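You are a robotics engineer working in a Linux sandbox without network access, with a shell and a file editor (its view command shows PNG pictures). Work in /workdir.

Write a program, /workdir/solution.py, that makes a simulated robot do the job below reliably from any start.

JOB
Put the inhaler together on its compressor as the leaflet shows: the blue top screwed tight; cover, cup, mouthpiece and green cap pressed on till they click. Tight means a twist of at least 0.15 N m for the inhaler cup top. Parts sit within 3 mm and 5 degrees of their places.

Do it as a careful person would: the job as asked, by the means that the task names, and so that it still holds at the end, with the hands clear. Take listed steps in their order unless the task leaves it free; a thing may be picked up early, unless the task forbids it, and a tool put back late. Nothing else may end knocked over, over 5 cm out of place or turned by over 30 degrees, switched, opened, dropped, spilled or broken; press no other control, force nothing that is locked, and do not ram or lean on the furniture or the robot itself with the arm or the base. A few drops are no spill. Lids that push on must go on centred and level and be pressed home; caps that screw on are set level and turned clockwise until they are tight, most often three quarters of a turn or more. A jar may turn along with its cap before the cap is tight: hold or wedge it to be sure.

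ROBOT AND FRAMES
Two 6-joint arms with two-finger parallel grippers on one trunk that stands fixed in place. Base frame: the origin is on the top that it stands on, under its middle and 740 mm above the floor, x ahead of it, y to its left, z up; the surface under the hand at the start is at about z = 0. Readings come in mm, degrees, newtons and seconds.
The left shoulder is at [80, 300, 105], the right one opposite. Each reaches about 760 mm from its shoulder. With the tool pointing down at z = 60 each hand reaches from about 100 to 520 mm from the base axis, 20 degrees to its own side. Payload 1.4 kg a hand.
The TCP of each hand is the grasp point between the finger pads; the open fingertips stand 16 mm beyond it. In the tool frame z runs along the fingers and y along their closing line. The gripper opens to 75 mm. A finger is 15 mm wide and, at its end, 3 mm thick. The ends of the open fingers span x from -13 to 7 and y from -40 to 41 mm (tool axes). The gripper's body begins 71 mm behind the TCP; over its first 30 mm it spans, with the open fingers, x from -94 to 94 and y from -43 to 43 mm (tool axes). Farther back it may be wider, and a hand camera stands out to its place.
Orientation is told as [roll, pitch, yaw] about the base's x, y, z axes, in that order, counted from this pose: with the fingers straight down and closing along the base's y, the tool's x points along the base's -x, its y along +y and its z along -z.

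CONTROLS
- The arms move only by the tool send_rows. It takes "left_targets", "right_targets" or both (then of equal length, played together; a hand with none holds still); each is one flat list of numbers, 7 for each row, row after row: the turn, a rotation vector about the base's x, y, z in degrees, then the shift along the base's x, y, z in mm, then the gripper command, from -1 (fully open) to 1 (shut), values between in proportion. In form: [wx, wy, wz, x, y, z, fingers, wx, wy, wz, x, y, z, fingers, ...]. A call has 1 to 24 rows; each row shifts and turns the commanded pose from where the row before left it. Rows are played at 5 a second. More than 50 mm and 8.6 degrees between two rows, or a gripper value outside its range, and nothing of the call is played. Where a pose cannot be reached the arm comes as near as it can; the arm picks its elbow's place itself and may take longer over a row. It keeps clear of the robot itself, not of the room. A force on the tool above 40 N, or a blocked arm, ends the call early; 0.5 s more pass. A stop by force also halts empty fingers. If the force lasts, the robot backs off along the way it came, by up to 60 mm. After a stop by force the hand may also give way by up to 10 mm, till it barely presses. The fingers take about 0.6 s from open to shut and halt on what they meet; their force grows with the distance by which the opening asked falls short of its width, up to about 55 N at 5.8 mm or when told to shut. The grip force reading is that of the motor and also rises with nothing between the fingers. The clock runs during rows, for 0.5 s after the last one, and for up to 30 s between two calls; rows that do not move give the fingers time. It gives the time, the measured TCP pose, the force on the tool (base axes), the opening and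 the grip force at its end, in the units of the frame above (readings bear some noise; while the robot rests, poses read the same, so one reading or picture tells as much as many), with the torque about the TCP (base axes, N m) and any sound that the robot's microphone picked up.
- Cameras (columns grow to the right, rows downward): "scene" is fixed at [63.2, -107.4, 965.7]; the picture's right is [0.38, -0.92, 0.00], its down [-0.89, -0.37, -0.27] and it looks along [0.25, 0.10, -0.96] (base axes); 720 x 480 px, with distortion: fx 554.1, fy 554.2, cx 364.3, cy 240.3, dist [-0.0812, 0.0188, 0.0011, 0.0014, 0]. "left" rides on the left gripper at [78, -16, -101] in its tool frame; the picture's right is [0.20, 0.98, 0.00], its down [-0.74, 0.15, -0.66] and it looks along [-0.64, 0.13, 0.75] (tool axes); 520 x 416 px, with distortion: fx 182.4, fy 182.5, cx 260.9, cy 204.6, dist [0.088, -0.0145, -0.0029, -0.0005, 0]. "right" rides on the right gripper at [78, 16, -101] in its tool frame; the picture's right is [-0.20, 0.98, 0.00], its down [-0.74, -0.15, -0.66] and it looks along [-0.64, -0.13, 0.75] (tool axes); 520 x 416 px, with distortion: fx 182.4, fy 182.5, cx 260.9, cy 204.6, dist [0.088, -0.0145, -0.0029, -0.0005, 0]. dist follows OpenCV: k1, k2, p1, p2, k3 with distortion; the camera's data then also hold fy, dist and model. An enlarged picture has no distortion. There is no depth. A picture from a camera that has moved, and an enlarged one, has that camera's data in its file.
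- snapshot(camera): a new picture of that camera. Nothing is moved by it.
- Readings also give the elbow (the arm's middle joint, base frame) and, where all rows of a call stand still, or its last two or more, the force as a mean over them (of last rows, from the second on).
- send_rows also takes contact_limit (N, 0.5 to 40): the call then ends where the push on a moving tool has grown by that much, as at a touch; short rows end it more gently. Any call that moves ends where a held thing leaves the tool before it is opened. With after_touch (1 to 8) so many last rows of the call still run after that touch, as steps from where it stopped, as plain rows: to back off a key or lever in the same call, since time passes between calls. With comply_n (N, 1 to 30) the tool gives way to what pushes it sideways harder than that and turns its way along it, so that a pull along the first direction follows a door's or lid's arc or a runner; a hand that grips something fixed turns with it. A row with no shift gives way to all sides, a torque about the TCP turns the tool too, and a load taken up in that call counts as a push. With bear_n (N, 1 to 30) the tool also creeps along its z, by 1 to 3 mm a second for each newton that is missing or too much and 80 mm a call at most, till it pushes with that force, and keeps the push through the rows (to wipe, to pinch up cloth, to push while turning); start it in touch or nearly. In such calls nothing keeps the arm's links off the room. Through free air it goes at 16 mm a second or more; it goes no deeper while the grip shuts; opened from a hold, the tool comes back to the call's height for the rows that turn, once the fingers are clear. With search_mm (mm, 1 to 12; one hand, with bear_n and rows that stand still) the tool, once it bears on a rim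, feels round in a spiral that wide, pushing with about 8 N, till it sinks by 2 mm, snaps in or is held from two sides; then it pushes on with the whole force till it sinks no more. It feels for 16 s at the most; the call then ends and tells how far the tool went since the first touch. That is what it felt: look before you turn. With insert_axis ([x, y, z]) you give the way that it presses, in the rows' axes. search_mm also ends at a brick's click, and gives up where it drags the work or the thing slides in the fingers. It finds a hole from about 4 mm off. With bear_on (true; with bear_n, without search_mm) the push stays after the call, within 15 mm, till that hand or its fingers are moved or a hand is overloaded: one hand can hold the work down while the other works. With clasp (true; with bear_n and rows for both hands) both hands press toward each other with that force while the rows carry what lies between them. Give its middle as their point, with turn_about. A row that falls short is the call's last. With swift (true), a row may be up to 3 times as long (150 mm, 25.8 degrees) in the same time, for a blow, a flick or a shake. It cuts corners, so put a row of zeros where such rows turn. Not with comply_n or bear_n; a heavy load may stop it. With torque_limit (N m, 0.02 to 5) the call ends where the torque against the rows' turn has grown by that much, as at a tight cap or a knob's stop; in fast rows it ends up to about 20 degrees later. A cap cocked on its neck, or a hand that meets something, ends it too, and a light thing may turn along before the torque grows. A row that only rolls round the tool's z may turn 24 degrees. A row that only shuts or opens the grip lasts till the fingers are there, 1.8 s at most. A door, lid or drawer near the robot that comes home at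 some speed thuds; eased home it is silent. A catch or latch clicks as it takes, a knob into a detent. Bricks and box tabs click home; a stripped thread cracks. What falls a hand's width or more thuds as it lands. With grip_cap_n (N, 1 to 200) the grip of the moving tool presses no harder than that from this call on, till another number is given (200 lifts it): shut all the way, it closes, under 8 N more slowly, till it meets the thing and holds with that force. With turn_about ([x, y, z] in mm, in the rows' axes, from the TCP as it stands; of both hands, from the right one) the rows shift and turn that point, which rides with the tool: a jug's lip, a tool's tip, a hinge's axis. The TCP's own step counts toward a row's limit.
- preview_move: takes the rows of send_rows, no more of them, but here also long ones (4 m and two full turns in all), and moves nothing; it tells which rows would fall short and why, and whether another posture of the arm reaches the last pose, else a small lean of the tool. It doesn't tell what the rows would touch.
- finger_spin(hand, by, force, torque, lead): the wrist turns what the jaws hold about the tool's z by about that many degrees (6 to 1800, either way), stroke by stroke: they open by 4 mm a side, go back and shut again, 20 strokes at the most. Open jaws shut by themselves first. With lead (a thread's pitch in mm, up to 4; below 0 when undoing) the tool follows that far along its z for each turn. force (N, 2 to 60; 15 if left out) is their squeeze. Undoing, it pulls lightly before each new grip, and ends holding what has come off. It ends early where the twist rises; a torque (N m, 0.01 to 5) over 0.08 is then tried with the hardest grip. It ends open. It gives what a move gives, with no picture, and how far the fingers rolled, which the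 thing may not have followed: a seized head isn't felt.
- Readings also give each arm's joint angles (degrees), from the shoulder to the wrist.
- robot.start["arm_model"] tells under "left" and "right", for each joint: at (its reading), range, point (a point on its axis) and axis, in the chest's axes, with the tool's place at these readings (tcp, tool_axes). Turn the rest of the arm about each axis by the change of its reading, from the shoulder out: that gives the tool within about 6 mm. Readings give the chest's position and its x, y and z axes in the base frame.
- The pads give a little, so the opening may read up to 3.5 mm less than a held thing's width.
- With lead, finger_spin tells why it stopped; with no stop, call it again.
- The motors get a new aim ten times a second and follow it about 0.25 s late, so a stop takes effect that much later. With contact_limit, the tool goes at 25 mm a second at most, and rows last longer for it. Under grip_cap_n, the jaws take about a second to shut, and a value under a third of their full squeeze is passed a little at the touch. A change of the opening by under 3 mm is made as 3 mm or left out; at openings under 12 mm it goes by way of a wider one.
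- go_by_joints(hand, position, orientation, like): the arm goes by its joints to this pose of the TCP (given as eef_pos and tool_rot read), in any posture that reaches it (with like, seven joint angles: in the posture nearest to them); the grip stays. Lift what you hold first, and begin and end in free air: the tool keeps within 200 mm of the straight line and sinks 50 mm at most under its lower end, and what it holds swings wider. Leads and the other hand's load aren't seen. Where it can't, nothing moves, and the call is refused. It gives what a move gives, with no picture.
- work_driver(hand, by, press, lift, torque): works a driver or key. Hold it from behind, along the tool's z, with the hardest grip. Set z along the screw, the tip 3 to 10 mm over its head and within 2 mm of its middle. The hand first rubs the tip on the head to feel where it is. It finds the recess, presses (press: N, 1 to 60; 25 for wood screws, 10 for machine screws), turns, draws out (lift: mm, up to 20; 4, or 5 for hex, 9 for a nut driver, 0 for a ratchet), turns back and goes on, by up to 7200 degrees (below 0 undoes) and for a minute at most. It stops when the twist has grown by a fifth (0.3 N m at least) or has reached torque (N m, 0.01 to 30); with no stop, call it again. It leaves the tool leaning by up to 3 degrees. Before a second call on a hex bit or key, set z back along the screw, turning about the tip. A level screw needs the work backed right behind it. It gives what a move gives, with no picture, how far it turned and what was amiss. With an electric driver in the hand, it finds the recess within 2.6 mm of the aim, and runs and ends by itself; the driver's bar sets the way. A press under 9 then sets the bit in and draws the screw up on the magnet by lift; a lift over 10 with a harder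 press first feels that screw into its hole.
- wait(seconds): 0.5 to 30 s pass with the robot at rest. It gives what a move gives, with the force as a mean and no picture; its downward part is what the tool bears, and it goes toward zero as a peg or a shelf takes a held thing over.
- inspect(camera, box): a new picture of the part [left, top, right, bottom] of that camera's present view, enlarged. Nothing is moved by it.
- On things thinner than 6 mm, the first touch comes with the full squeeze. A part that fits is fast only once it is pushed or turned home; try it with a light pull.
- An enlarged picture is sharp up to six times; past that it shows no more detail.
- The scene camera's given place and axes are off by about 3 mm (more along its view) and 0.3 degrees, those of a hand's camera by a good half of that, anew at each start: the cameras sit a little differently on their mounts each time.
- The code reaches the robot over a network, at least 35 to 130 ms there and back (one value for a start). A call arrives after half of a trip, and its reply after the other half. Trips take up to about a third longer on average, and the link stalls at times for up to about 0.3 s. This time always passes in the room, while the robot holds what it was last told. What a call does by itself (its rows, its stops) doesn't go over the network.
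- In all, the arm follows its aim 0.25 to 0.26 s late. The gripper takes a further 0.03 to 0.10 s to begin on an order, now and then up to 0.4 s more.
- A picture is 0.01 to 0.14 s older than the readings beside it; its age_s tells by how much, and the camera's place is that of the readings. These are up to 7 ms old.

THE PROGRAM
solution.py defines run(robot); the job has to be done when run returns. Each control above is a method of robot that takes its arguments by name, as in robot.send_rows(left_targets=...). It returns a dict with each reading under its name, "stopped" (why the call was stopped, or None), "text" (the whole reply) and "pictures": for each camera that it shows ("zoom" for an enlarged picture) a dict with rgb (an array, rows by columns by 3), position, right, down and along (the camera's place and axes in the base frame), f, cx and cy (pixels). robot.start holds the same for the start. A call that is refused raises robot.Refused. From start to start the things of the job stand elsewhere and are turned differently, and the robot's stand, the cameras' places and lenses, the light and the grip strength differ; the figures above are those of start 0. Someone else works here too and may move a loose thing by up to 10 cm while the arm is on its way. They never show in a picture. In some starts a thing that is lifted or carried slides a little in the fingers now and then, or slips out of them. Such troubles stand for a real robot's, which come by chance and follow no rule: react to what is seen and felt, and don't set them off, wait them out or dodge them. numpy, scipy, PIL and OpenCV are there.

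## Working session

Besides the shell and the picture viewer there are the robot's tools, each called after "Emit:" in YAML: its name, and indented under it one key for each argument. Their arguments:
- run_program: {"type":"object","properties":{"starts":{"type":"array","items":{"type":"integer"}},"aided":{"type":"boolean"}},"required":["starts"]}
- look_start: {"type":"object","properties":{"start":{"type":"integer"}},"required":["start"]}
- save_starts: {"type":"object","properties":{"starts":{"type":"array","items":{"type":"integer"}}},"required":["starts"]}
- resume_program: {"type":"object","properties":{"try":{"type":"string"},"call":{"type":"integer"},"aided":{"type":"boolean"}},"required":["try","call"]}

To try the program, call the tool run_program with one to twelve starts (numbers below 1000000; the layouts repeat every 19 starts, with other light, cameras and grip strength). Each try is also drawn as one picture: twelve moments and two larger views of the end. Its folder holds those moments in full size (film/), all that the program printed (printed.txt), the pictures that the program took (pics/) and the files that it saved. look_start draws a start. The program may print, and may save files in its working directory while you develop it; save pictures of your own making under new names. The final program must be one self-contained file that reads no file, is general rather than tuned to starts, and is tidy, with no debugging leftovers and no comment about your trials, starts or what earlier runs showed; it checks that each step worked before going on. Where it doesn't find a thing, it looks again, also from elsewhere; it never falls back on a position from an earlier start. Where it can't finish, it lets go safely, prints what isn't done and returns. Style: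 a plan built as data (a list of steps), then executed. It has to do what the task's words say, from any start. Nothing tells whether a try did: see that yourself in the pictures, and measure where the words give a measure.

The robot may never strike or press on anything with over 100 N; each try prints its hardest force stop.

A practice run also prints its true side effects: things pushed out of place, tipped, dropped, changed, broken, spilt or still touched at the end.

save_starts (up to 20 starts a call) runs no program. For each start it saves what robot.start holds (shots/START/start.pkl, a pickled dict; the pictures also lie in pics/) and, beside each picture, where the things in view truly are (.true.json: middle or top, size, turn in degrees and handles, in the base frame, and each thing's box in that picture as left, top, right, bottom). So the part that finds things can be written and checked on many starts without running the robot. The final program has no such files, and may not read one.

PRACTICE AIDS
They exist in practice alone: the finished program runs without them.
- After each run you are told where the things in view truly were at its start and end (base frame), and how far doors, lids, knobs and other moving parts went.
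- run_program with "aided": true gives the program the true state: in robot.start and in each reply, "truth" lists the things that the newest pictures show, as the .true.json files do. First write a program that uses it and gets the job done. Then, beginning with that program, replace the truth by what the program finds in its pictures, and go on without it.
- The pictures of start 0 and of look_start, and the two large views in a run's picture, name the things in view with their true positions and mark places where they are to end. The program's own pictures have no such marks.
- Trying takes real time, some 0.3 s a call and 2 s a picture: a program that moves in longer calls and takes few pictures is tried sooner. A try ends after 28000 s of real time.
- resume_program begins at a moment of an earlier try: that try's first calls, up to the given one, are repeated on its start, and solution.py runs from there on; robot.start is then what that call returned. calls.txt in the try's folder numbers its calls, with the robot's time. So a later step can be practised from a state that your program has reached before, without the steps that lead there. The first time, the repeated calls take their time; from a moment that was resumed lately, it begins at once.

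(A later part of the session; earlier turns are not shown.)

```bash
cd /workdir && cat src/plan.py
```

```text
# ---------------------------------------------------------------- planning holds and ways

STANDOFF, HOVER, GAPE, FULL_PUSH = 42.0, 12.0, 12.0, 24.0
FINGER_ENDS = np.array([(7.0, 0, 16), (-6.0, 0, 16)])
STEP = 15
TURNS = pose(spin(2, np.arange(0.0, 360.0, STEP)))


def dislike(value, needed, ample):
    """Nothing where a margin is ample, rising steeply to where it is just enough, and endless below that."""
    lack = np.clip((ample - value) / (ample - needed), 0, 1)
    return np.where(value < needed, np.inf, lack ** 2 + 3 * lack ** 8)


def pad_margin(points):
    """How far points in the tool's frame lie within the outline of the finger pads."""
    x, z = points[..., 0], points[..., 2]
    return np.min([7 - x, 16 - z, (x + 19 - 0.875 * z) / 1.33, z + 12], 0)


Holds = namedtuple("Holds", "name tools widths costs")


@functools.cache
def holds_of(name):
    """The ways to hold a part across its axis. tools[k, turn] are in the part's frame."""
    part = PARTS[name]
    found, stoutest = [], max(band[0] for band in part.bands)
    for (radius, low, high), lean in itertools.product(part.bands, range(-170, 181, 10)):
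        R, wall = tool_axes(0, lean), np.outer(np.arange(low + 0.5, high - 0.5, 0.5), UP)
        for height in np.arange(low - 12, high + 16, np.clip((high - low) / 12, 1.0, 3.0 if part.round else 1.5)):
            tcps = corners(np.arange(-14, 15.0), [0], [height])
            touch = np.min([np.clip((pad_margin((wall - tcps[:, None] + UP * off) @ R) - 0.5) / 4, 0, 1).sum(1) * 0.5
                            for off in (-1.5, 1.5)], 0)
            beyond = ((tcps[:, None] + FINGER_ENDS @ R.T)[..., 0] * np.sign(lean)).max(1)
            touch *= (beyond < 0.73 * stoutest) | (abs(R[0, 2]) < 0.6)
            k = np.argmax(np.minimum(touch, 13) - 0.12 * np.abs(tcps[:, 0] + 3 * R[0, 0]))
            if touch[k] > 1.0:
                found.append((pose(R, tcps[k]), 2 * radius, 1.5 * dislike(touch[k], 0.0, 11.0)))
    for s, beyond in itertools.product((1, -1) if part.length else (), (0.45 * stoutest, 0.7 * stoutest)):
        found.append((pose(axes((1, 0, 0), (0, s, 0)), (beyond - 16, 0, part.length / 2)), part.length, 1.0))
    tools, widths, costs = map(np.array, zip(*found))
    tools, costs = TURNS @ tools[:, None], costs[:, None]

    def room(opened, off=0.0):
        middles = hand_middles("left", tools[:, :1] if part.round else tools, widths[:, None] + opened)
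        return (part.shape.depth(middles + UP * off) - HAND_BALLS["left"][:, 3]).min(-1) + np.zeros(len(TURNS))

    costs = costs + np.where((room(0.0) < -0.3) | (room(part.play) < 1.5), np.inf, 0.0)
    costs += 0.8 * sum(np.minimum(room(0.0, off), room(0.0, -off)) < -0.3 for off in (1.0, 2.0))
    costs += 0.0 if part.round else dislike(room(part.play), 0.5, 4.5)
    usable = np.isfinite(costs).any(1)
    return Holds(name, tools[usable], widths[usable], costs[usable])


def holds_with(held):
    """The ways to hold a part, and as the last of them the way that it is held now."""
    name, tools, widths, costs = holds_of(held.name)
    now = np.where(PARTS[name].round | (np.arange(len(TURNS)) == 0), 6.0, np.inf)
    return Holds(name, np.vstack([tools, [TURNS @ inv(held.grip)]]), np.r_[widths, held.width], np.vstack([costs, now]))


def robot_room(arm, points):
    """Distance from points to the robot's pole, its feet and its other arm."""
    other = arm.rig.arms[OTHER[arm.hand]]
    T, joints, _ = chain(other.hand, other.q)
    rods = [(np.zeros(3), UP * 1000, 30), (np.zeros(3), UP, 55), *((foot * (1, 1, 0), foot, 45) for foot in FOOT.values()),
            (joints[1], joints[2], 48), (joints[2], joints[3], 48), (joints[3], joints[4], 45),
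            (joints[4], apply(T, (-35, 0, -70)), 62), (apply(T, (-20, 0, -70)), apply(T, (0, 0, -10)), 45),
            (joints[4], apply(T, (88, 0, -105)), 38)]
    return np.min([off_segment(points, a, b) - radius for a, b, radius in rods], 0)


def clearance(world, arm, q, width, skip=()):
    """The room left round the fingertips and round the rest of the arm, for many postures."""
    T, joints, _ = chain(arm.hand, q + arm.error[:6])
    hand, links = hand_middles(arm.hand, T, width) + arm.error[6:], LINK_BALLS[6:, :6] @ joints
    radii = np.r_[HAND_BALLS[arm.hand][:, 3], LINK_BALLS[6:, 6]]
    room = world.room(np.concatenate([hand, links], -2), skip) - radii
    own = np.minimum(robot_room(arm, hand[:, FINGERTIPS - 2:]), off_segment(hand[:, FINGERTIPS - 2:], joints[:, None, 1], joints[:, None, 2]) - 45)
    own = np.concatenate([own, robot_room(arm, links[:, 3:]) - 10], 1) - np.r_[radii[FINGERTIPS - 2:-8], radii[-5:]]
    return room[:, :FINGERTIPS].min(1), np.minimum(room[:, FINGERTIPS:].min(1), own.min(1) - 8)


def camera_height(tool):
    return tool[..., 2, :] @ (78.0, 0.0, -101.0, 1.0)


def lift_for(world, name, P):
    """How far a part at pose P has to be lifted to come free."""
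    x, y, z = apply(inv(world.seat(name)), P[:3, 3])
    return max(25.0, PARTS[name].clear + HOVER - z) if math.hypot(x, y) < 15 and z > -15 else 25.0


def strain(world, arm, holds, P, costs, lift, pressing):
    """The costs of the holds, grown by how awkward each is for a part at pose P; endless where the arm can't."""
    name, part = holds.name, PARTS[holds.name]
    tools = P @ holds.tools
    slope = np.abs(tools[..., 2, 1])
    cost = np.where((slope < 0.45) & (tools[..., 2, 2] < 0.1), costs + 8 * slope ** 2, np.inf)

    def add(judge):
        live = np.isfinite(cost)
        if live.any():
            cost[live] += judge(tools[live], np.broadcast_to(holds.widths[:, None], live.shape)[live])

    def reach(T, _):
        q = arm.joints_at(T)
        postures = np.array([q, arm.joints_at(backed(T, STANDOFF)), arm.joints_at(shifted(T, UP * lift))])
        bend = np.maximum(postures[..., 2] - JOINT_LOW[2], 0)
        spare = np.minimum(joint_room(postures) + [[0], [2], [2]], bend ** 2 / 110).min(0)
        if arm.held or world.shunned:  # then what is barely in reach has to do
            spare = np.maximum(spare, 2.5 * (spare > 0.5))
        toll = dislike(spare, 2.5, 14.0) + 0.4 * (1 + T[:, 2, 2])
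        if P[2, 3] > DECK - 6:
            eye = camera_height(T) - DECK
            toll += dislike(eye, -70.0, 30.0) + 1.2 * np.clip((15 - eye) / 30, 0, 1)
        for failed in world.shunned:
            alike = np.clip((np.einsum("nij,ij->n", T[:, :3, :3], failed[:3, :3]) - 2.6) / 0.4, 0, 1)
            toll += 1.2 * alike * (np.linalg.norm(T[:, :3, 3] - failed[:3, 3], axis=1) < 90)
        if pressing:
            lead = lead_for(arm.hand, q, -UP * FULL_PUSH)
            toll += dislike(joint_room(q + lead), -6.0, 8.0) + np.abs(lead).max(1) / 40
        return toll

    def room(opened, back, needed):
        def judge(T, width):
            tips, rest = clearance(world, arm, arm.joints_at(backed(T, back)), np.minimum(width + opened, 75), (name,))
            return (dislike(tips, needed, needed + 6.0) + dislike(rest, 2.5, 24.0)) / 2
        return judge

    for judge in (reach, room(part.play, 0.0, -0.5), room(0.0, 0.0, -0.5), room(part.play, STANDOFF / 2, 1.5),
                  room(part.play + GAPE, STANDOFF, 1.5)):
        add(judge)
    return cost


def swept(cost, steps):
    """The worst that each hold meets while its part is turned clockwise on its seat by some steps."""
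    return np.max([np.roll(cost, k, -1) for k in range(steps + 1)], 0)


def free_spots(world, name, count=4):
    """Roomy, flat places for setting a part down on its way."""
    grid = corners(np.arange(170.0, 430.0, 10.0), np.arange(-260.0, 261.0, 10.0), [0]).reshape(26, 53, 3)
    room = np.min([np.minimum(SHAPES[n].depth(apply(inv(T), grid + UP * 20)), 90) for n, T in world.places.items()
                   if n not in (name, "board", "plates")], 0)
    score = np.where(np.abs(world.inside_board(grid)) > PARTS[name].shape.radius + 8, room, 0)
    spots = [grid[i, j] for value, i, j in peaks(score - 0.06 * np.abs(grid[..., 1]), count, 9) if value > 35]
    return [spot + UP * world.level(spot) for spot in spots]


class Move(namedtuple("Move", "arm width start pick goal final sweep", defaults=[0.0])):
    """A part goes from start to goal, taken with the tool at pick. final: no further hold is needed."""

    def has_slid(self, far=7.0, wide=10.0):
        """Whether the part sits otherwise in the fingers than this move counts on."""
        held = self.arm.held
        return self.final and held.unseen or np.any(np.greater(gap(inv(held.grip), inv(self.start) @ self.pick), (far, wide)))


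def table_stops(world, name):
    """The poses in which a part may be set down on its way."""
    part = PARTS[name]
    for spot, (R, height, steady) in itertools.product(free_spots(world, name), part.rests):
        for yaw in range(0, 360 * bool(steady), 360 if part.round and R[2, 2] > 0.99 else 45):
            P = pose(spin(2, yaw) @ R, spot + UP * height)
            yield shifted(P, (spot - apply(P, part.shape.centre)) * (1, 1, 0))


def plan_drop(world, arm):
    """A move that gets a held part out of the hand: as low, and as near to a way to rest, as the hand can bring it."""
    held, part = arm.held, PARTS[arm.held.name]
    yaws, leans, spots = np.int_(corners(range(-180, 180, 30), range(-30, 91, 3), range(4))).T
    spots = np.resize(free_spots(world, held.name), (4, 3))[spots]
    tools, width = pose(tool_axes(yaws, leans)), held.width + part.play
    ups = (tools @ held.grip)[:, 2]
    part_low = (ups[:, :3] @ part.points.T).min(1) + ups[:, 3]
    hand_low = (hand_middles(arm.hand, tools, width)[..., 2] - HAND_BALLS[arm.hand][:, 3]).min(1) - 3.0
    tools = shifted(tools, spots - np.outer(np.minimum(part_low, hand_low), UP))
    tilts = [np.abs(np.arccos(np.clip(ups[:, 2], -1, 1)) - math.acos(R[2, 2])) if part.round
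             else np.arccos(np.clip(ups[:, :3] @ R[2], -1, 1)) for R, _, steady in part.rests if steady]
    q = arm.joints_at(tools)
    spare = np.minimum(joint_room(q), joint_room(arm.joints_at(backed(tools, STANDOFF))))
    cost = (np.maximum(part_low - hand_low, 0) / 3 + 4 * np.min(tilts, 0) + dislike(spare, 0.0, 20.0)
            + dislike(clearance(world, arm, q, width)[1], 0.0, 30.0))
    if not np.isfinite(cost.min()):
        raise Setback(f"no room to put the {held.name} down")
    return Move(arm, held.width, arm.tool @ held.grip, arm.tool, tools[cost.argmin()] @ held.grip, False)


def plan_move(world, arms, name):
    """The first move of the best series that takes a part to its seat, if need be with stops for a new hold.

    The part may arrive turned any way; the less it has to turn clockwise afterwards, the better.
    """
    holder = next((a for a, arm in enumerate(arms) if arm.held), None)
    if holder is not None and arms[holder].held.unseen:
        return plan_drop(world, arms[holder])
    holds = holds_of(name) if holder is None else holds_with(arms[holder].held)
    part, stop_cost = PARTS[name], 3.0 + world.handled[name] / 2
    steps = np.arange(len(TURNS))
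    turning = np.where(steps < 23, steps / 10, 0.3) * (not part.round)

    def strains(P, costs=holds.costs, pressing=False):
        return np.array([strain(world, arm, holds, P, costs, lift_for(world, name, P), pressing) for arm in arms])

    def merged(cost):
        return cost.min(-1, keepdims=True) if part.round else cost

    if holder is None:
        starts = [world.righted(name) @ flip for flip in part.flips]
        tables = [strains(P) for P in starts]
    else:
        starts, tables = [arms[holder].tool @ arms[holder].held.grip], [np.full((len(arms), *holds.costs.shape), np.inf)]
        tables[0][holder, -1, 0] = 0.0
    stations, seat = starts + [world.seat(name)], len(starts)
    arrival = strains(stations[seat], 0.0, pressing=part.clicks and part.round)
    arrival = swept(arrival, part.stroke // STEP)
    tables.append(holds.costs + np.min([np.roll(arrival, -k, -1) + turning[k] for k in steps], 0))
    taking, fitting = merged(np.min(tables[:seat], 0)), merged(tables[seat])
    direct = (taking + fitting).min()
    if direct > taking.min() + fitting.min() + stop_cost or not np.isfinite(direct):
        stations += table_stops(world, name)
        tables += map(strains, stations[seat + 1:])
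    flat = np.array([merged(table).ravel() for table in tables])
    legs = np.array([(row + flat).min(1) for row in flat]) + stop_cost
    left, following = dijkstra(np.where(np.isfinite(legs), legs, 0), indices=seat, return_predecessors=True)
    start = np.argmin(left[:seat])
    to = following[start]
    if to < seat and holder is not None:
        return plan_drop(world, arms[holder])
    if to < seat:
        world.doubted.add(name)
        raise Setback(f"no way to take the {name} to its place")
    a, k, both = np.unravel_index(np.argmin(flat[start] + flat[to]), fitting.shape)
    first, last = (tables[s][a, k].argmin() if part.round else both for s in (start, to))
    if to == seat:
        last = np.argmin(arrival[a, k] + np.roll(turning, first))
    pick, place = stations[start] @ holds.tools[k, first], stations[to] @ holds.tools[k, last]
    goal = place @ inv(pick) @ stations[start]
    return Move(arms[a], holds.widths[k], stations[start], pick, goal, to == seat)


def plan_turn(world, arms, name):
    """A hold from above on a part that stands on its seat, for the first of the strokes that turn it clockwise."""
    part, holds, P = PARTS[name], holds_of(name), world.righted(name)
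    if not world.stands(name, part.sink + 3):
        raise Setback(f"the {name} sits askew")
    way = 195.0 if part.stroke else (world.yaw_left(name, P) + 20) % 360 - 20
    needed = max(0, math.ceil((way - 4) / STEP))
    stout = np.where(np.isclose(holds.widths, 2 * part.bands[0][0]), 0.0, np.inf)[:, None]
    home = pose(P[:3, :3], world.seat(name)[:3, 3])
    strains = np.array([strain(world, arm, holds, home, stout, part.sink, part.clicks) for arm in arms])
    own = holds.costs + 2.5 * part.clicks * (1 + holds.tools[..., 2, 2])

    def costs(begin, end):
        return own + np.roll(swept(strains, end - begin), begin, -1)

    to_come = 0.35 * np.arange(needed, -1, -1.0)
    for begin in () if part.stroke else range(needed - 1, 0, -1):
        to_come[begin] = 2.0 + min(costs(begin, end).min() + to_come[end] for end in range(begin + 1, needed + 1))
    total, steps = min((costs(0, end).min() + to_come[end], end) for end in range(min(needed, 1), needed + 1))
    if not np.isfinite(total):
        raise Setback(f"no way to take hold of the {name} on its seat")
    a, k, first = np.unravel_index(np.argmin(costs(0, steps)), strains.shape)
    sweep = way if steps == needed else STEP * steps
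    return Move(arms[a], holds.widths[k], P, P @ holds.tools[k, first], turned(P, -UP * sweep, P[:3, 3]),
                steps == needed, sweep)


def route(world, arm, goal, wanted=22.0):
    """Corners of a way through free air to a posture, with whatever the hand holds."""
    start, skip = arm.q, (arm.held.name,) if arm.held else ()
    weights = np.array([1.3, 1.2, 1.0, 0.7, 0.6, 0.4])
    if joint_room(goal) < -1.5:
        raise Setback(f"out of the {arm.hand} arm's reach")

    def room(q):
        tips, rest = clearance(world, arm, q, arm.width if not arm.held else arm.held.width, skip)
        if arm.held:
            T = arm.tool_at(q) @ arm.held.grip
            points = PARTS[arm.held.name].points[::4] @ np.swapaxes(T[:, :3, :3], 1, 2) + T[:, None, :3, 3]
            tips = np.minimum(tips, world.room(points, skip).min(1))
        return np.min([tips, rest, arm.tool_at(q)[:, 2, 3] - 75], 0)

    ends = np.array([start, goal])
    end_room, end_places = room(ends), arm.tool_at(ends)[:, :3, 3]

    def free(q):
        away = np.linalg.norm(arm.tool_at(q)[:, None, :3, 3] - end_places, axis=-1)
        return room(q) >= np.minimum(wanted, (end_room - 3.0 + wanted / 60 * np.maximum(away - 8, 0)).min(1))

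    rng = np.random.default_rng(1)
    nodes = start + (goal - start) * rng.choice([0, 0, 0.25, 0.5, 0.75, 1, 1], (500, 1))
    nodes = nodes + rng.normal(size=nodes.shape) * rng.choice([6, 14, 28], (500, 1)) - (0, 8, 4, 4, 0, 0)
    nodes = np.vstack([arm.joints_at(shifted(arm.tool_at(ends), UP * rise)) for rise in (30, 60, 100)] + [nodes])
    nodes = np.clip(nodes, JOINT_LOW + 3, JOINT_HIGH - 3)
    nodes = np.vstack([ends, nodes[free(nodes)][:160]])
    lengths = np.linalg.norm((nodes[:, None] - nodes) * weights, axis=-1) + 12.0
    checked = set()
    for _ in range(400):
        _, following = dijkstra(lengths, indices=1, return_predecessors=True)
        path = [0]
        while path[-1] > 1 or len(path) == 1:
            path.append(following[path[-1]])
        if path[-1] < 0:
            break
        for a, b in zip(path, path[1:]):
            if (a, b) not in checked and not free(np.linspace(nodes[a], nodes[b], int(lengths[a, b] / 1.5))).all():
                lengths[a, b] = lengths[b, a] = 0
                break
            checked.add((a, b))
        else:
            return nodes[path[1:]]
    if wanted > 5:
        return route(world, arm, goal, wanted / 2)
    raise Setback(f"no free way for the {arm.hand} arm")
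```

```bash
cd /workdir && cat src/eyes.py
```

```text
# ---------------------------------------------------------------- looking

FOUND = 0.45
FINDING_ORDER = ("cone", "cap", "top", "filter", "mouthpiece", "cover", "cup")
WORK_AREA = corners(range(125, 500, 25), range(-425, 426, 25), (20, 70))


def robot_screen(hand, q, width=75.0):
    T, joints, _ = chain(hand, q)
    middles = np.vstack([hand_middles(hand, T, width), LINK_BALLS[:, :6] @ joints, FOOT[hand], FOOT[hand] - 60 * UP])
    return Balls(np.column_stack([middles, np.r_[HAND_BALLS[hand][:, 3], LINK_BALLS[:, 6], 50, 45]])), np.eye(4)


def around(point, reach):
    return point + corners(*[(-reach, reach)] * 3)


def nearest_turn(P, like):
    """A round part's pose, turned about its own axis to be most like another."""
    return pose(swing(like[:3, 2], P[:3, 2]) @ like[:3, :3], P[:3, 3])


class Eyes:
    """Takes pictures, and from them keeps the world and the arms' errors up to date."""

    def __init__(self, rig, world):
        self.rig, self.world = rig, world
        self.lenses = {camera: View(pic) for camera, pic in rig.robot.start["pictures"].items()}
        self.casts = {camera: np.zeros(3, np.float32) for camera in self.lenses}
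        self.mounts = {hand: inv(arm.told) @ self.lenses[hand].told for hand, arm in rig.arms.items()}

    def view(self, camera, points=None):
        """A new picture, enlarged on some points if they are given."""
        lens = self.place(camera, self.lenses[camera])
        view = View(self.rig.picture(camera, None if points is None else lens.box(points)), self.casts[camera])
        if camera in SIDE:
            self.rig.arms[camera].told = view.told @ inv(self.mounts[camera])
        return self.place(camera, view)

    def place(self, camera, view):
        """Give a view its best known pose, and the parts of the robot that stand before it."""
        arms = self.rig.arms
        view.T = arms[camera].tool @ self.mounts[camera] if camera in arms else self.lenses[camera].T
        view.screens = [(hand_shape(arm.read("opening")), arm.tool) for arm in arms.values()]
        view.screens += [robot_screen(hand, arm.q, arm.read("opening")) for hand, arm in arms.items() if hand != camera]
        return view

    def obstacles(self, skip=()):
        """What may hide an edge: the things that stand about, and those in the hands."""
        held = [(SHAPES[arm.held.name], arm.tool @ arm.held.grip) for arm in self.rig.arms.values()
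                if arm.held and arm.held.name not in skip]
        return self.world.things(skip=(*skip, "board", "leaflet", "plates")) + held

    def balance(self, camera, view):
        """Learn a camera's colour cast from the mat on the board."""
        points = apply(self.world.places["board"], corners(range(-240, 241, 12), range(-112, 113, 12), [BOARD_TOP]))
        colours = view.sample(view.project(points)[None])[0] + self.casts[camera]
        mat = view.sees(points, self.obstacles(), 6.0) & (likeness(colours, MAT * (1, 1, 2, 2)) > 0.4)
        if mat.sum() > 40:
            cast = np.float32([0, *(np.median(colours[mat, 1:], 0) - MAT[:2])])
            view.features += self.casts[camera] - cast
            self.casts[camera] = cast

    def correct(self, arm, items, others, pivot, noise, enough=0.4, sign=-1.0):
        """Learn an arm's error from things that its camera sees (sign -1), or that it holds (sign 1)."""
        rates = np.vstack([joint_rates(arm.hand, arm.q, pivot), np.eye(3, 6)]).T
        sight = np.r_[unit(pivot - items[0][0].eye), 0, 0, 0]
        noise = np.diag(np.repeat(noise, 3)) ** 2 + np.outer(sight, sight) * (0.005 * math.dist(pivot, items[0][0].eye)) ** 2
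        spread = rates @ arm.doubt @ rates.T + noise
        sizes, ways = np.linalg.eigh(spread)
        starts = corners(*[(0, -1.4, 1.4) if k >= 4 and size > 45 else [0] for k, size in enumerate(sizes)])
        result = max((fit(items, (ways * np.sqrt(sizes)).T, pivot, others, 3, start) for start in starts),
                     key=lambda result: result.evidence)
        if result.support < enough or result.count < 25:
            return False
        gain = arm.doubt @ rates.T @ np.linalg.inv(spread)
        arm.error = arm.error + sign * gain @ np.r_[apply(result.move, pivot) - pivot, turn_of(result.move[:3, :3])]
        arm.doubt = arm.doubt - gain @ (spread - result.spread) @ gain.T
        return True

    def get_bearings(self, arm):
        """A wide picture from the hand, set right by the things in it."""
        world, view = self.world, self.view(arm.hand)
        loose = [name for name in ("board", *PARTS) if name in world.places and name not in (*world.fitted, "cup")]
        items = [(view, SHAPES[name], world.places[name], 1.0 if name == "board" else 0.5) for name in loose]
        items += assembly_items([view], world, world.places["compressor"]) if "compressor" in world.places else []
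        others = self.obstacles(skip=(*loose, "compressor", *world.fitted))
        for _ in range(2):
            if self.correct(arm, items, others, apply(arm.tool, (0, 0, STANDOFF)), (1.2, 0.3)):
                break
            arm.doubt = arm.doubt + 3 * DRIFT
        self.balance(arm.hand, self.place(arm.hand, view))
        return view

    def sight_assembly(self, arm, name, points):
        """Set an arm right by the compressor, with a close picture of some points. Gives that picture."""
        world = self.world
        views = [self.get_bearings(arm), self.view(arm.hand, points())]
        if arm.held:
            self.check_grip(arm, views[1])
        items = assembly_items(views, world, world.places["compressor"])
        pivot = world.seat(name)[:3, 3] + UP * PARTS[name].sink
        if not self.correct(arm, items, self.obstacles(skip=("compressor", *world.fitted)), pivot, (0.2, 0.2), 0.3):
            world.doubted.add("compressor")
            raise Setback("the compressor isn't where it was")
        return self.place(arm.hand, views[1])

    def overview(self, points):
        """The scene camera's picture of the compressor and some points, set right by the compressor; or None."""
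        T = self.world.places["compressor"]
        view = self.view("scene", np.vstack([apply(T, corners((-88, 88), (-58, 58), [DECK])), points]))
        result = fit(assembly_items([view], self.world, T), motions_of(np.diag([2, 2, 0.3]), [UP]), T[:3, 3],
                     self.obstacles(skip=("compressor", *self.world.fitted)))
        view.T = inv(result.move) @ view.T
        return view if result.support > 0.55 - 0.02 * len(self.world.fitted) and result.count > 40 else None

    def sight_seat(self, arm, name):
        """Bring the known places of a held part and of its seat into agreement with the pictures."""
        def held():
            return apply(arm.tool @ arm.held.grip, PARTS[name].points)

        self.sight_assembly(arm, name, lambda: np.vstack([held(), around(self.world.seat(name)[:3, 3], 18)]))
        view = self.overview(held())
        if view and view.sees(held()).mean() > 0.5:
            T = arm.tool @ arm.held.grip
            self.correct(arm, [(view, SHAPES[name], T, 1.0)], self.obstacles(skip=(name,)), T[:3, 3], (0.6, 0.8), sign=1.0)

    def check_grip(self, arm, view=None):
        """See how the part sits between the fingers; it may have slid along them or swung round."""
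        name, part, tool = arm.held.name, PARTS[arm.held.name], arm.tool
        arm.check_hold()
        T, tcp, (x, y, z) = tool @ arm.held.grip, tool[:3, 3], tool[:3, :3].T

        def tried(view, P, slide):
            turns = [x * 1.2, y * 5.0 * slide, z * 1.2] + ([] if part.round else [P[:3, 2] * 4.0 * slide])
            motions = motions_of([x * 2.2 * slide, y * 1.2, z * 2.2 * slide], turns)
            result = fit([(view, part.shape, P, 1.0)], motions, tcp, self.obstacles(skip=(name,)))
            return result._replace(move=result.move @ P)

        view = view or self.view(arm.hand, apply(T, part.points * 1.3))
        best, slid = tried(view, T, 1.0), tried(view, T, 3.0)
        best = slid if slid.support > best.support + 0.07 else best
        if best.support < 0.35 and not arm.held.seated:
            view = self.view(arm.hand, around(tcp + 8 * z, part.shape.radius + 8))
            starts = [shifted(turned(T, y * swung, tcp), z * out) for swung in range(-90, 91, 18) for out in (0, 7)]
            slid = max((tried(view, P, 1.6) for P in starts), key=lambda result: result.evidence)
            best = slid if slid.support > max(best.support + 0.12, 0.33) else best
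        unseen = best.support < 0.2 and not arm.held.seated and self.world.handled[name] < 4
        arm.held = arm.held._replace(grip=inv(tool) @ (best.move if best.support > 0.25 else T), unseen=unseen)

    def check_part(self, arm, name):
        """Look closely at a part that the hand is about to take; False if it isn't where it was."""
        if self.world.on_seat(name):
            self.check_seat(arm, name)
            return True
        self.get_bearings(arm)
        part, T = PARTS[name], self.world.places[name]
        spot = apply(T, part.shape.centre)
        for reach in (0.0, 25.0):
            view = self.view(arm.hand, around(spot, part.shape.radius + reach))
            sighting = recognise(view, self.world, name, spot, [T], 20.0 + reach)
            if sighting.score > FOUND:
                break
        else:
            del self.world.places[name]
            return False
        found = max((sighting.T @ flip for flip in part.flips), key=lambda P: P[:3, 2] @ T[:3, 2])
        self.world.put(name, nearest_turn(found, T) if part.round else found)
        return True

    def find_on_seat(self, views, name, like=None):
        """Look for a part on its seat or just above it: first how high it stands, then which way it faces."""
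        part, seat = PARTS[name], self.world.seat(name)
        like = seat if like is None else pose(levelled(like)[:3, :3], seat[:3, 3])
        motions = motions_of(np.diag([1.0, 1.0, 2.5]), list(np.eye(3)[:2] * 3.0) + ([] if part.round else [UP * 6.0]))

        def tried(T):
            result = fit([(view, part.shape, T, 1.0) for view in views], motions, T[:3, 3], self.obstacles(skip=(name,)))
            return result._replace(move=result.move @ T)

        def score(result):
            return result.support * min(1.0, result.count / 20) - 0.003 * max(0.0, result.move[2, 3] - seat[2, 3])

        best = max((tried(shifted(like, UP * rise)) for rise in np.arange(0, part.sink + 1, 5.0)), key=score)
        if not part.round:
            others = [tried(pose((like @ T)[:3, :3], best.move[:3, 3])) for T in TURNS[1:]]
            best = max([best] + others, key=lambda result: result.evidence + 2.0 * (gap(result.move, like)[1] < 12))
        return Sighting(best.move if score(best) > 0.25 else None, score(best))

    def check_seat(self, arm, name):
        """Look how a part sits on the compressor, held or let go."""
        world, part = self.world, PARTS[name]
        points = apply(world.seat(name), part.points)
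        points = np.vstack([points - UP * 12, points + UP * 12])
        views = [self.sight_assembly(arm, name, lambda: points)] + ([] if part.round else [self.overview(points)])
        like = arm.tool @ arm.held.grip if arm.held else world.places.get(name)
        T = self.find_on_seat(list(filter(None, views)), name, like).T
        if T is None:
            world.places.pop(name, None)
            raise Setback(f"the {name} isn't on its seat")
        if arm.held:
            arm.held = arm.held._replace(grip=inv(arm.tool) @ T)
        else:
            world.put(name, T)

    def survey(self, camera, names):
        """Look for things from where a camera stands."""
        world, arm = self.world, self.rig.arms.get(camera)
        wide = self.get_bearings(arm) if arm and "board" in world.places else self.view(camera)
        if "board" not in world.places:
            found = find_board(wide)
            if not found:
                return
            world.put("board", found[0])
            self.lenses[camera].T = wide.T = found[1] @ wide.T
            self.balance(camera, wide)
        if "compressor" in names:
            self.find_compressor(camera, wide)
        if "compressor" in world.places:
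            if "leaflet" not in world.places:
                world.put("leaflet", find_leaflet(wide, world))
            for name in [name for name in FINDING_ORDER if name in names]:
                self.find_part(camera, wide, name)

    def find_compressor(self, camera, wide):
        world, fits = self.world, []
        guesses = [T for name, T in world.places.items() if name == "compressor"] + compressor_guesses(wide, world)
        for middle in guesses[:1 + ("compressor" in world.places)]:
            view = self.view(camera, apply(middle, corners((-110, 110), (-80, 80), (0, 90 + 15 * len(world.fitted)))))
            for T in guesses:
                result = fit(assembly_items([view], world, T), motions_of(np.diag([4, 4, 0.5]), [UP * 3]), T[:3, 3])
                T = levelled(result.move @ T)
                fits.append((result, T, view.sees(apply(T, corners((SOCKET, SPIGOT), (-10, 10), [DECK + 5]))).all()))
        most = max(result.count for result, _, _ in fits) + 1
        score, T, whole = max(((result.support * min(1.0, 0.3 + result.count / most), T, whole)
                               for result, T, whole in fits), key=lambda f: f[0])
        if score > 0.5 - 0.03 * len(world.fitted) and whole:
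            world.put("compressor", T)

    def find_part(self, camera, wide, name):
        world, best = self.world, Sighting(None, FOUND)
        if name in world.handled:
            sighting = self.find_on_seat([self.view(camera, around(world.seat(name)[:3, 3] + UP * 20, 42))], name)
            best = max(best, sighting._replace(score=sighting.score + 0.1), key=lambda s: s.score)
        for height in (20.0, DECK + 12) if name in world.handled else (20.0,):
            for spot in part_spots(wide, world, name, height):
                if best.score < 0.58:
                    best = max(best, recognise(self.view(camera, around(spot, 42)), world, name, spot), key=lambda s: s.score)
        if best.T is not None:
            world.put(name, best.T)
```

```bash
cd /workdir && cat src/arm.py
```

```text
# ---------------------------------------------------------------- the arms

class Setback(Exception):
    """A move or a step did not go as planned."""


MISHAPS = (Setback, ArithmeticError, LookupError, ValueError, cv2.error)  # a senseless picture may upset the sums, too


class Rig:
    """The robot with its latest readings and what it has heard."""

    def __init__(self, robot):
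        self.robot, self.readings, self.clicks = robot, dict(robot.start), 0
        self.arms = {hand: Arm(self, hand) for hand in SIDE}

    def call(self, control, **arguments):
        try:
            reply = getattr(self.robot, control)(**arguments)
        except self.robot.Refused as refusal:
            raise Setback(f"{control} was refused: {refusal}") from refusal
        self.readings.update(reply)
        for hand, arm in self.arms.items():
            if f"{hand}_eef_pos" in reply:
                arm.update()
        heard = str(reply.get("heard"))
        self.clicks += ("snap" in heard or "click" in heard) - ("pop" in heard)
        return reply

    def picture(self, camera, box=None):
        if box is None:
            reply = self.call("snapshot", camera=camera)
        else:
            reply = self.call("inspect", camera=camera, box=[float(b) for b in box])
        return next(iter(reply["pictures"].values()))


class Arm:
    """One arm. It is aimed past its goal by the slack that friction leaves in each joint.

    error holds what pictures have taught about it: an offset for each joint's reading and a shift.
    """

    def __init__(self, rig, hand):
        self.rig, self.hand = rig, hand
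        self.update()
        self.aim, self.width, self.held = self.q, 75.0, None
        self.slack, self.droop = np.array([0.38, 0.7, 0.85, 0.85, 0.5, 0.5]), np.array([0, 0.1, 0.1, 0.1, 0, 0])
        self.error, self.doubt = np.zeros(9), np.diag([1.0, 0.7, 0.9, 2.0, 2.3, 2.8, 4.0, 4.0, 2.0]) ** 2

    def read(self, name):
        return self.rig.readings[f"{self.hand}_{name}"]

    def update(self):
        turning = Rotation.from_euler("xyz", self.read("tool_rot"), degrees=True).as_matrix()
        self.told = pose(turning @ TOOL_DOWN, self.read("eef_pos"))

    @property
    def q(self):
        return joints_for(self.hand, self.told)

    @property
    def tool(self):
        return self.tool_at(self.q)

    def tool_at(self, q):
        return shifted(chain(self.hand, q + self.error[:6])[0], self.error[6:])

    def joints_at(self, T):
        return joints_for(self.hand, shifted(T, -self.error[6:])) - self.error[:6]

    def take_aim(self):
        """Make the commanded pose known again, after the start or a stop."""
        q = np.clip(self.q, JOINT_LOW, JOINT_HIGH)
        T = chain(self.hand, q)[0]
        angles = Rotation.from_matrix(T[:3, :3] @ TOOL_DOWN).as_euler("xyz", degrees=True)
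        with contextlib.suppress(Setback):
            self.rig.call("go_by_joints", hand=self.hand, position=T[:3, 3].tolist(), orientation=angles.tolist())
            self.aim = q

    def play(self, aims, last_width=None, **options):
        """Send the joints' aims, one row each, or more where the step is too long for one."""
        aims = np.vstack([self.aim, np.clip(aims, JOINT_LOW, JOINT_HIGH)])
        rows = []
        for a, b in zip(aims, aims[1:]):
            far, wide = gap(*chain(self.hand, [a, b])[0])
            tools = chain(self.hand, np.linspace(a, b, 2 + int(max(far / 44.0, wide / 7.6))))[0]
            rows += [np.r_[turn_of(B[:3, :3] @ A[:3, :3].T), B[:3, 3] - A[:3, 3], 1.0 - self.width / 37.5]
                     for A, B in zip(tools, tools[1:])]
        if last_width is not None:
            self.width = last_width
            rows += [np.r_[np.zeros(6), 1.0 - last_width / 37.5]] * 2
        for k in range(0, len(rows), 24):
            targets = {f"{self.hand}_targets": np.ravel(rows[k:k + 24]).tolist()}
            stopped = self.rig.call("send_rows", **targets, **options)["stopped"]
            if stopped:
                self.take_aim()
                raise Setback(f"the {self.hand} arm stopped: {stopped}")
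        self.aim = aims[-1]

    def follow(self, corners, pace=1.0, lead=0.0, **options):
        """Go through joint postures, easing in and out."""
        path = np.vstack([self.q, corners])
        path = np.vstack([np.linspace(a, b, 6)[:-1] for a, b in zip(path, path[1:])] + [path[-1]])
        tools = chain(self.hand, path)[0]
        length = np.r_[0, np.cumsum([max(np.divide(gap(A, B), (26.0, 4.5))) + 1e-9 for A, B in zip(tools, tools[1:])])]
        s = np.linspace(0, 1, int(length[-1] / pace + 2 * math.sqrt(length[-1] / pace)) + 3)
        s = (s + s * s * (3 - 2 * s)) / 2
        goals = np.column_stack([np.interp(s * length[-1], length, joint) for joint in path.T])
        ways, stuck = [np.zeros(6)], goals[0]
        for goal in goals[1:]:
            moved = np.abs(goal - stuck) > 0.06
            ways.append(np.where(moved, np.sign(goal - stuck), ways[-1]))
            stuck = np.where(moved, goal, stuck)
        aims = goals + np.array(ways) * self.slack - self.droop + np.outer(np.minimum(4 * s, 1), np.broadcast_to(lead, 6))
        self.doubt = self.doubt + DRIFT * min(1.0, 0.015 + length[-1] / 16)
        self.play(np.vstack([aims[1:], aims[-1], aims[-1]]), **options)
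        return ways[-1] * (np.abs(goals[-1] - goals[-3]) > 0.15)

    def go(self, corners, pace=1.0):
        """Follow a way through free air and learn the joints' slack from where they come to rest."""
        way = self.follow(corners, pace)
        goal = np.atleast_2d(corners)[-1]
        miss = self.q - goal
        if np.abs(miss).max() > 3.5 or gap(self.tool, self.tool_at(goal))[0] > 14:
            self.take_aim()
            raise Setback(f"the {self.hand} arm fell short")
        miss = np.clip(miss, -0.6, 0.6)
        self.slack, self.droop = self.slack - 0.1 * miss * way, self.droop + 0.1 * miss * np.abs(way)

    def line(self, *tools):
        """Joint postures along straight lines through these tool poses."""
        tools = [self.tool, *tools]
        way = self.joints_at(np.array([blend(A, B, s) for A, B in zip(tools, tools[1:]) for s in (1 / 3, 2 / 3, 1)]))
        if joint_room(way).min() < -1.5:
            raise Setback(f"out of the {self.hand} arm's reach")
        return way

    def arc(self, first, axis, sweep):
        """Joint postures that turn a tool pose clockwise about an upright axis, as far as they are in reach."""
        turns = np.linspace(0, sweep, 2 + int(abs(sweep) / 7.6))
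        way = self.joints_at(np.array([turned(first, -UP * a, axis) for a in turns]))
        return way[:1 + np.argmax(np.r_[joint_room(way[1:]) < 1, True])]

    def rates(self, point):
        """How far a point of the tool shifts for a degree of each joint."""
        return joint_rates(self.hand, self.q, apply(self.told, point))[:, :3]

    def trim(self, point, goal, within):
        """Bring a point of the tool to a goal with short pulses, stronger ones for a joint that sticks."""
        share, weights, boost = np.array([0, 0.6, 0.35, 1, 1, 0]), np.array([1, 1, 0.15]), np.zeros(6)
        for _ in range(8):
            q, miss = self.q, goal - apply(self.tool, point)
            miss[2] *= abs(miss[2]) > 2.0
            if np.linalg.norm(miss) < within:
                break
            rates = self.rates(point) * weights
            shared = rates.T * share
            step = share * (shared.T @ np.linalg.solve(shared @ shared.T + 0.01 * np.eye(3), miss * weights))
            step = step * (np.abs(step) * np.linalg.norm(rates, axis=1) > 0.22) / max(1.0, np.abs(step).max() / 1.2)
            way = np.sign(step)
            self.play(q + step - self.droop + np.outer([1.0, 1.0, 1.0, 0.3, 0.3], way * (self.slack + boost)))
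            boost += np.clip(0.6 * (q + step - self.q) * way, -0.15, 0.2)

    def dip(self, point, depth):
        """Lower a point of the tool by the shoulder alone. Friction holds the other joints, so it keeps its line."""
        turning = np.r_[np.linspace(0, depth / -self.rates(point)[1, 2], 7)[[0, 1, 2, 3, 4, 5, 6, 6, 6]]]
        self.play(self.q - self.droop + np.outer(turning + self.slack[1], np.eye(6)[1]))

    def stir(self, point, sideways, down):
        """Urge a point of the tool round in a circle and then down (N), on top of the push that it has."""
        forces = [heading(a) * sideways for a in range(0, 361, 45)] + [-UP * down * s for s in (0, 0.5, 1, 1, 0.5, 0, 0)]
        leads = np.array([lead_for(self.hand, self.q, force, apply(self.told, point)) for force in forces])
        self.play(self.aim + leads + np.tanh(leads / 0.2) * self.slack)

    def check_hold(self):
        """Make sure by the fingers' opening that the part is still between them."""
        held = self.held
        if not -4.5 < self.read("opening") - held.width < 2.5:
            self.held = None
            raise Setback(f"the {held.name} isn't in the hand")

    def fingers(self, width, force=None):
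        """Open or shut the fingers and wait till they stand still."""
        self.play([self.q - self.droop], min(width, 75.0), **({} if force is None else {"grip_cap_n": force}))
        for _ in range(4 if force else 0):
            before = self.read("opening")
            self.play([self.aim])
            if abs(self.read("opening") - before) < 0.3:
                break


DRIFT = np.diag([0.25, 0.25, 0.3, 0.7, 0.9, 1.4, 1.5, 1.5, 1.5]) ** 2
PARKED = {hand: joints_for(hand, pose(tool_axes(70 * s, 10), (130, 490 * s, 150))) for hand, s in SIDE.items()}
```

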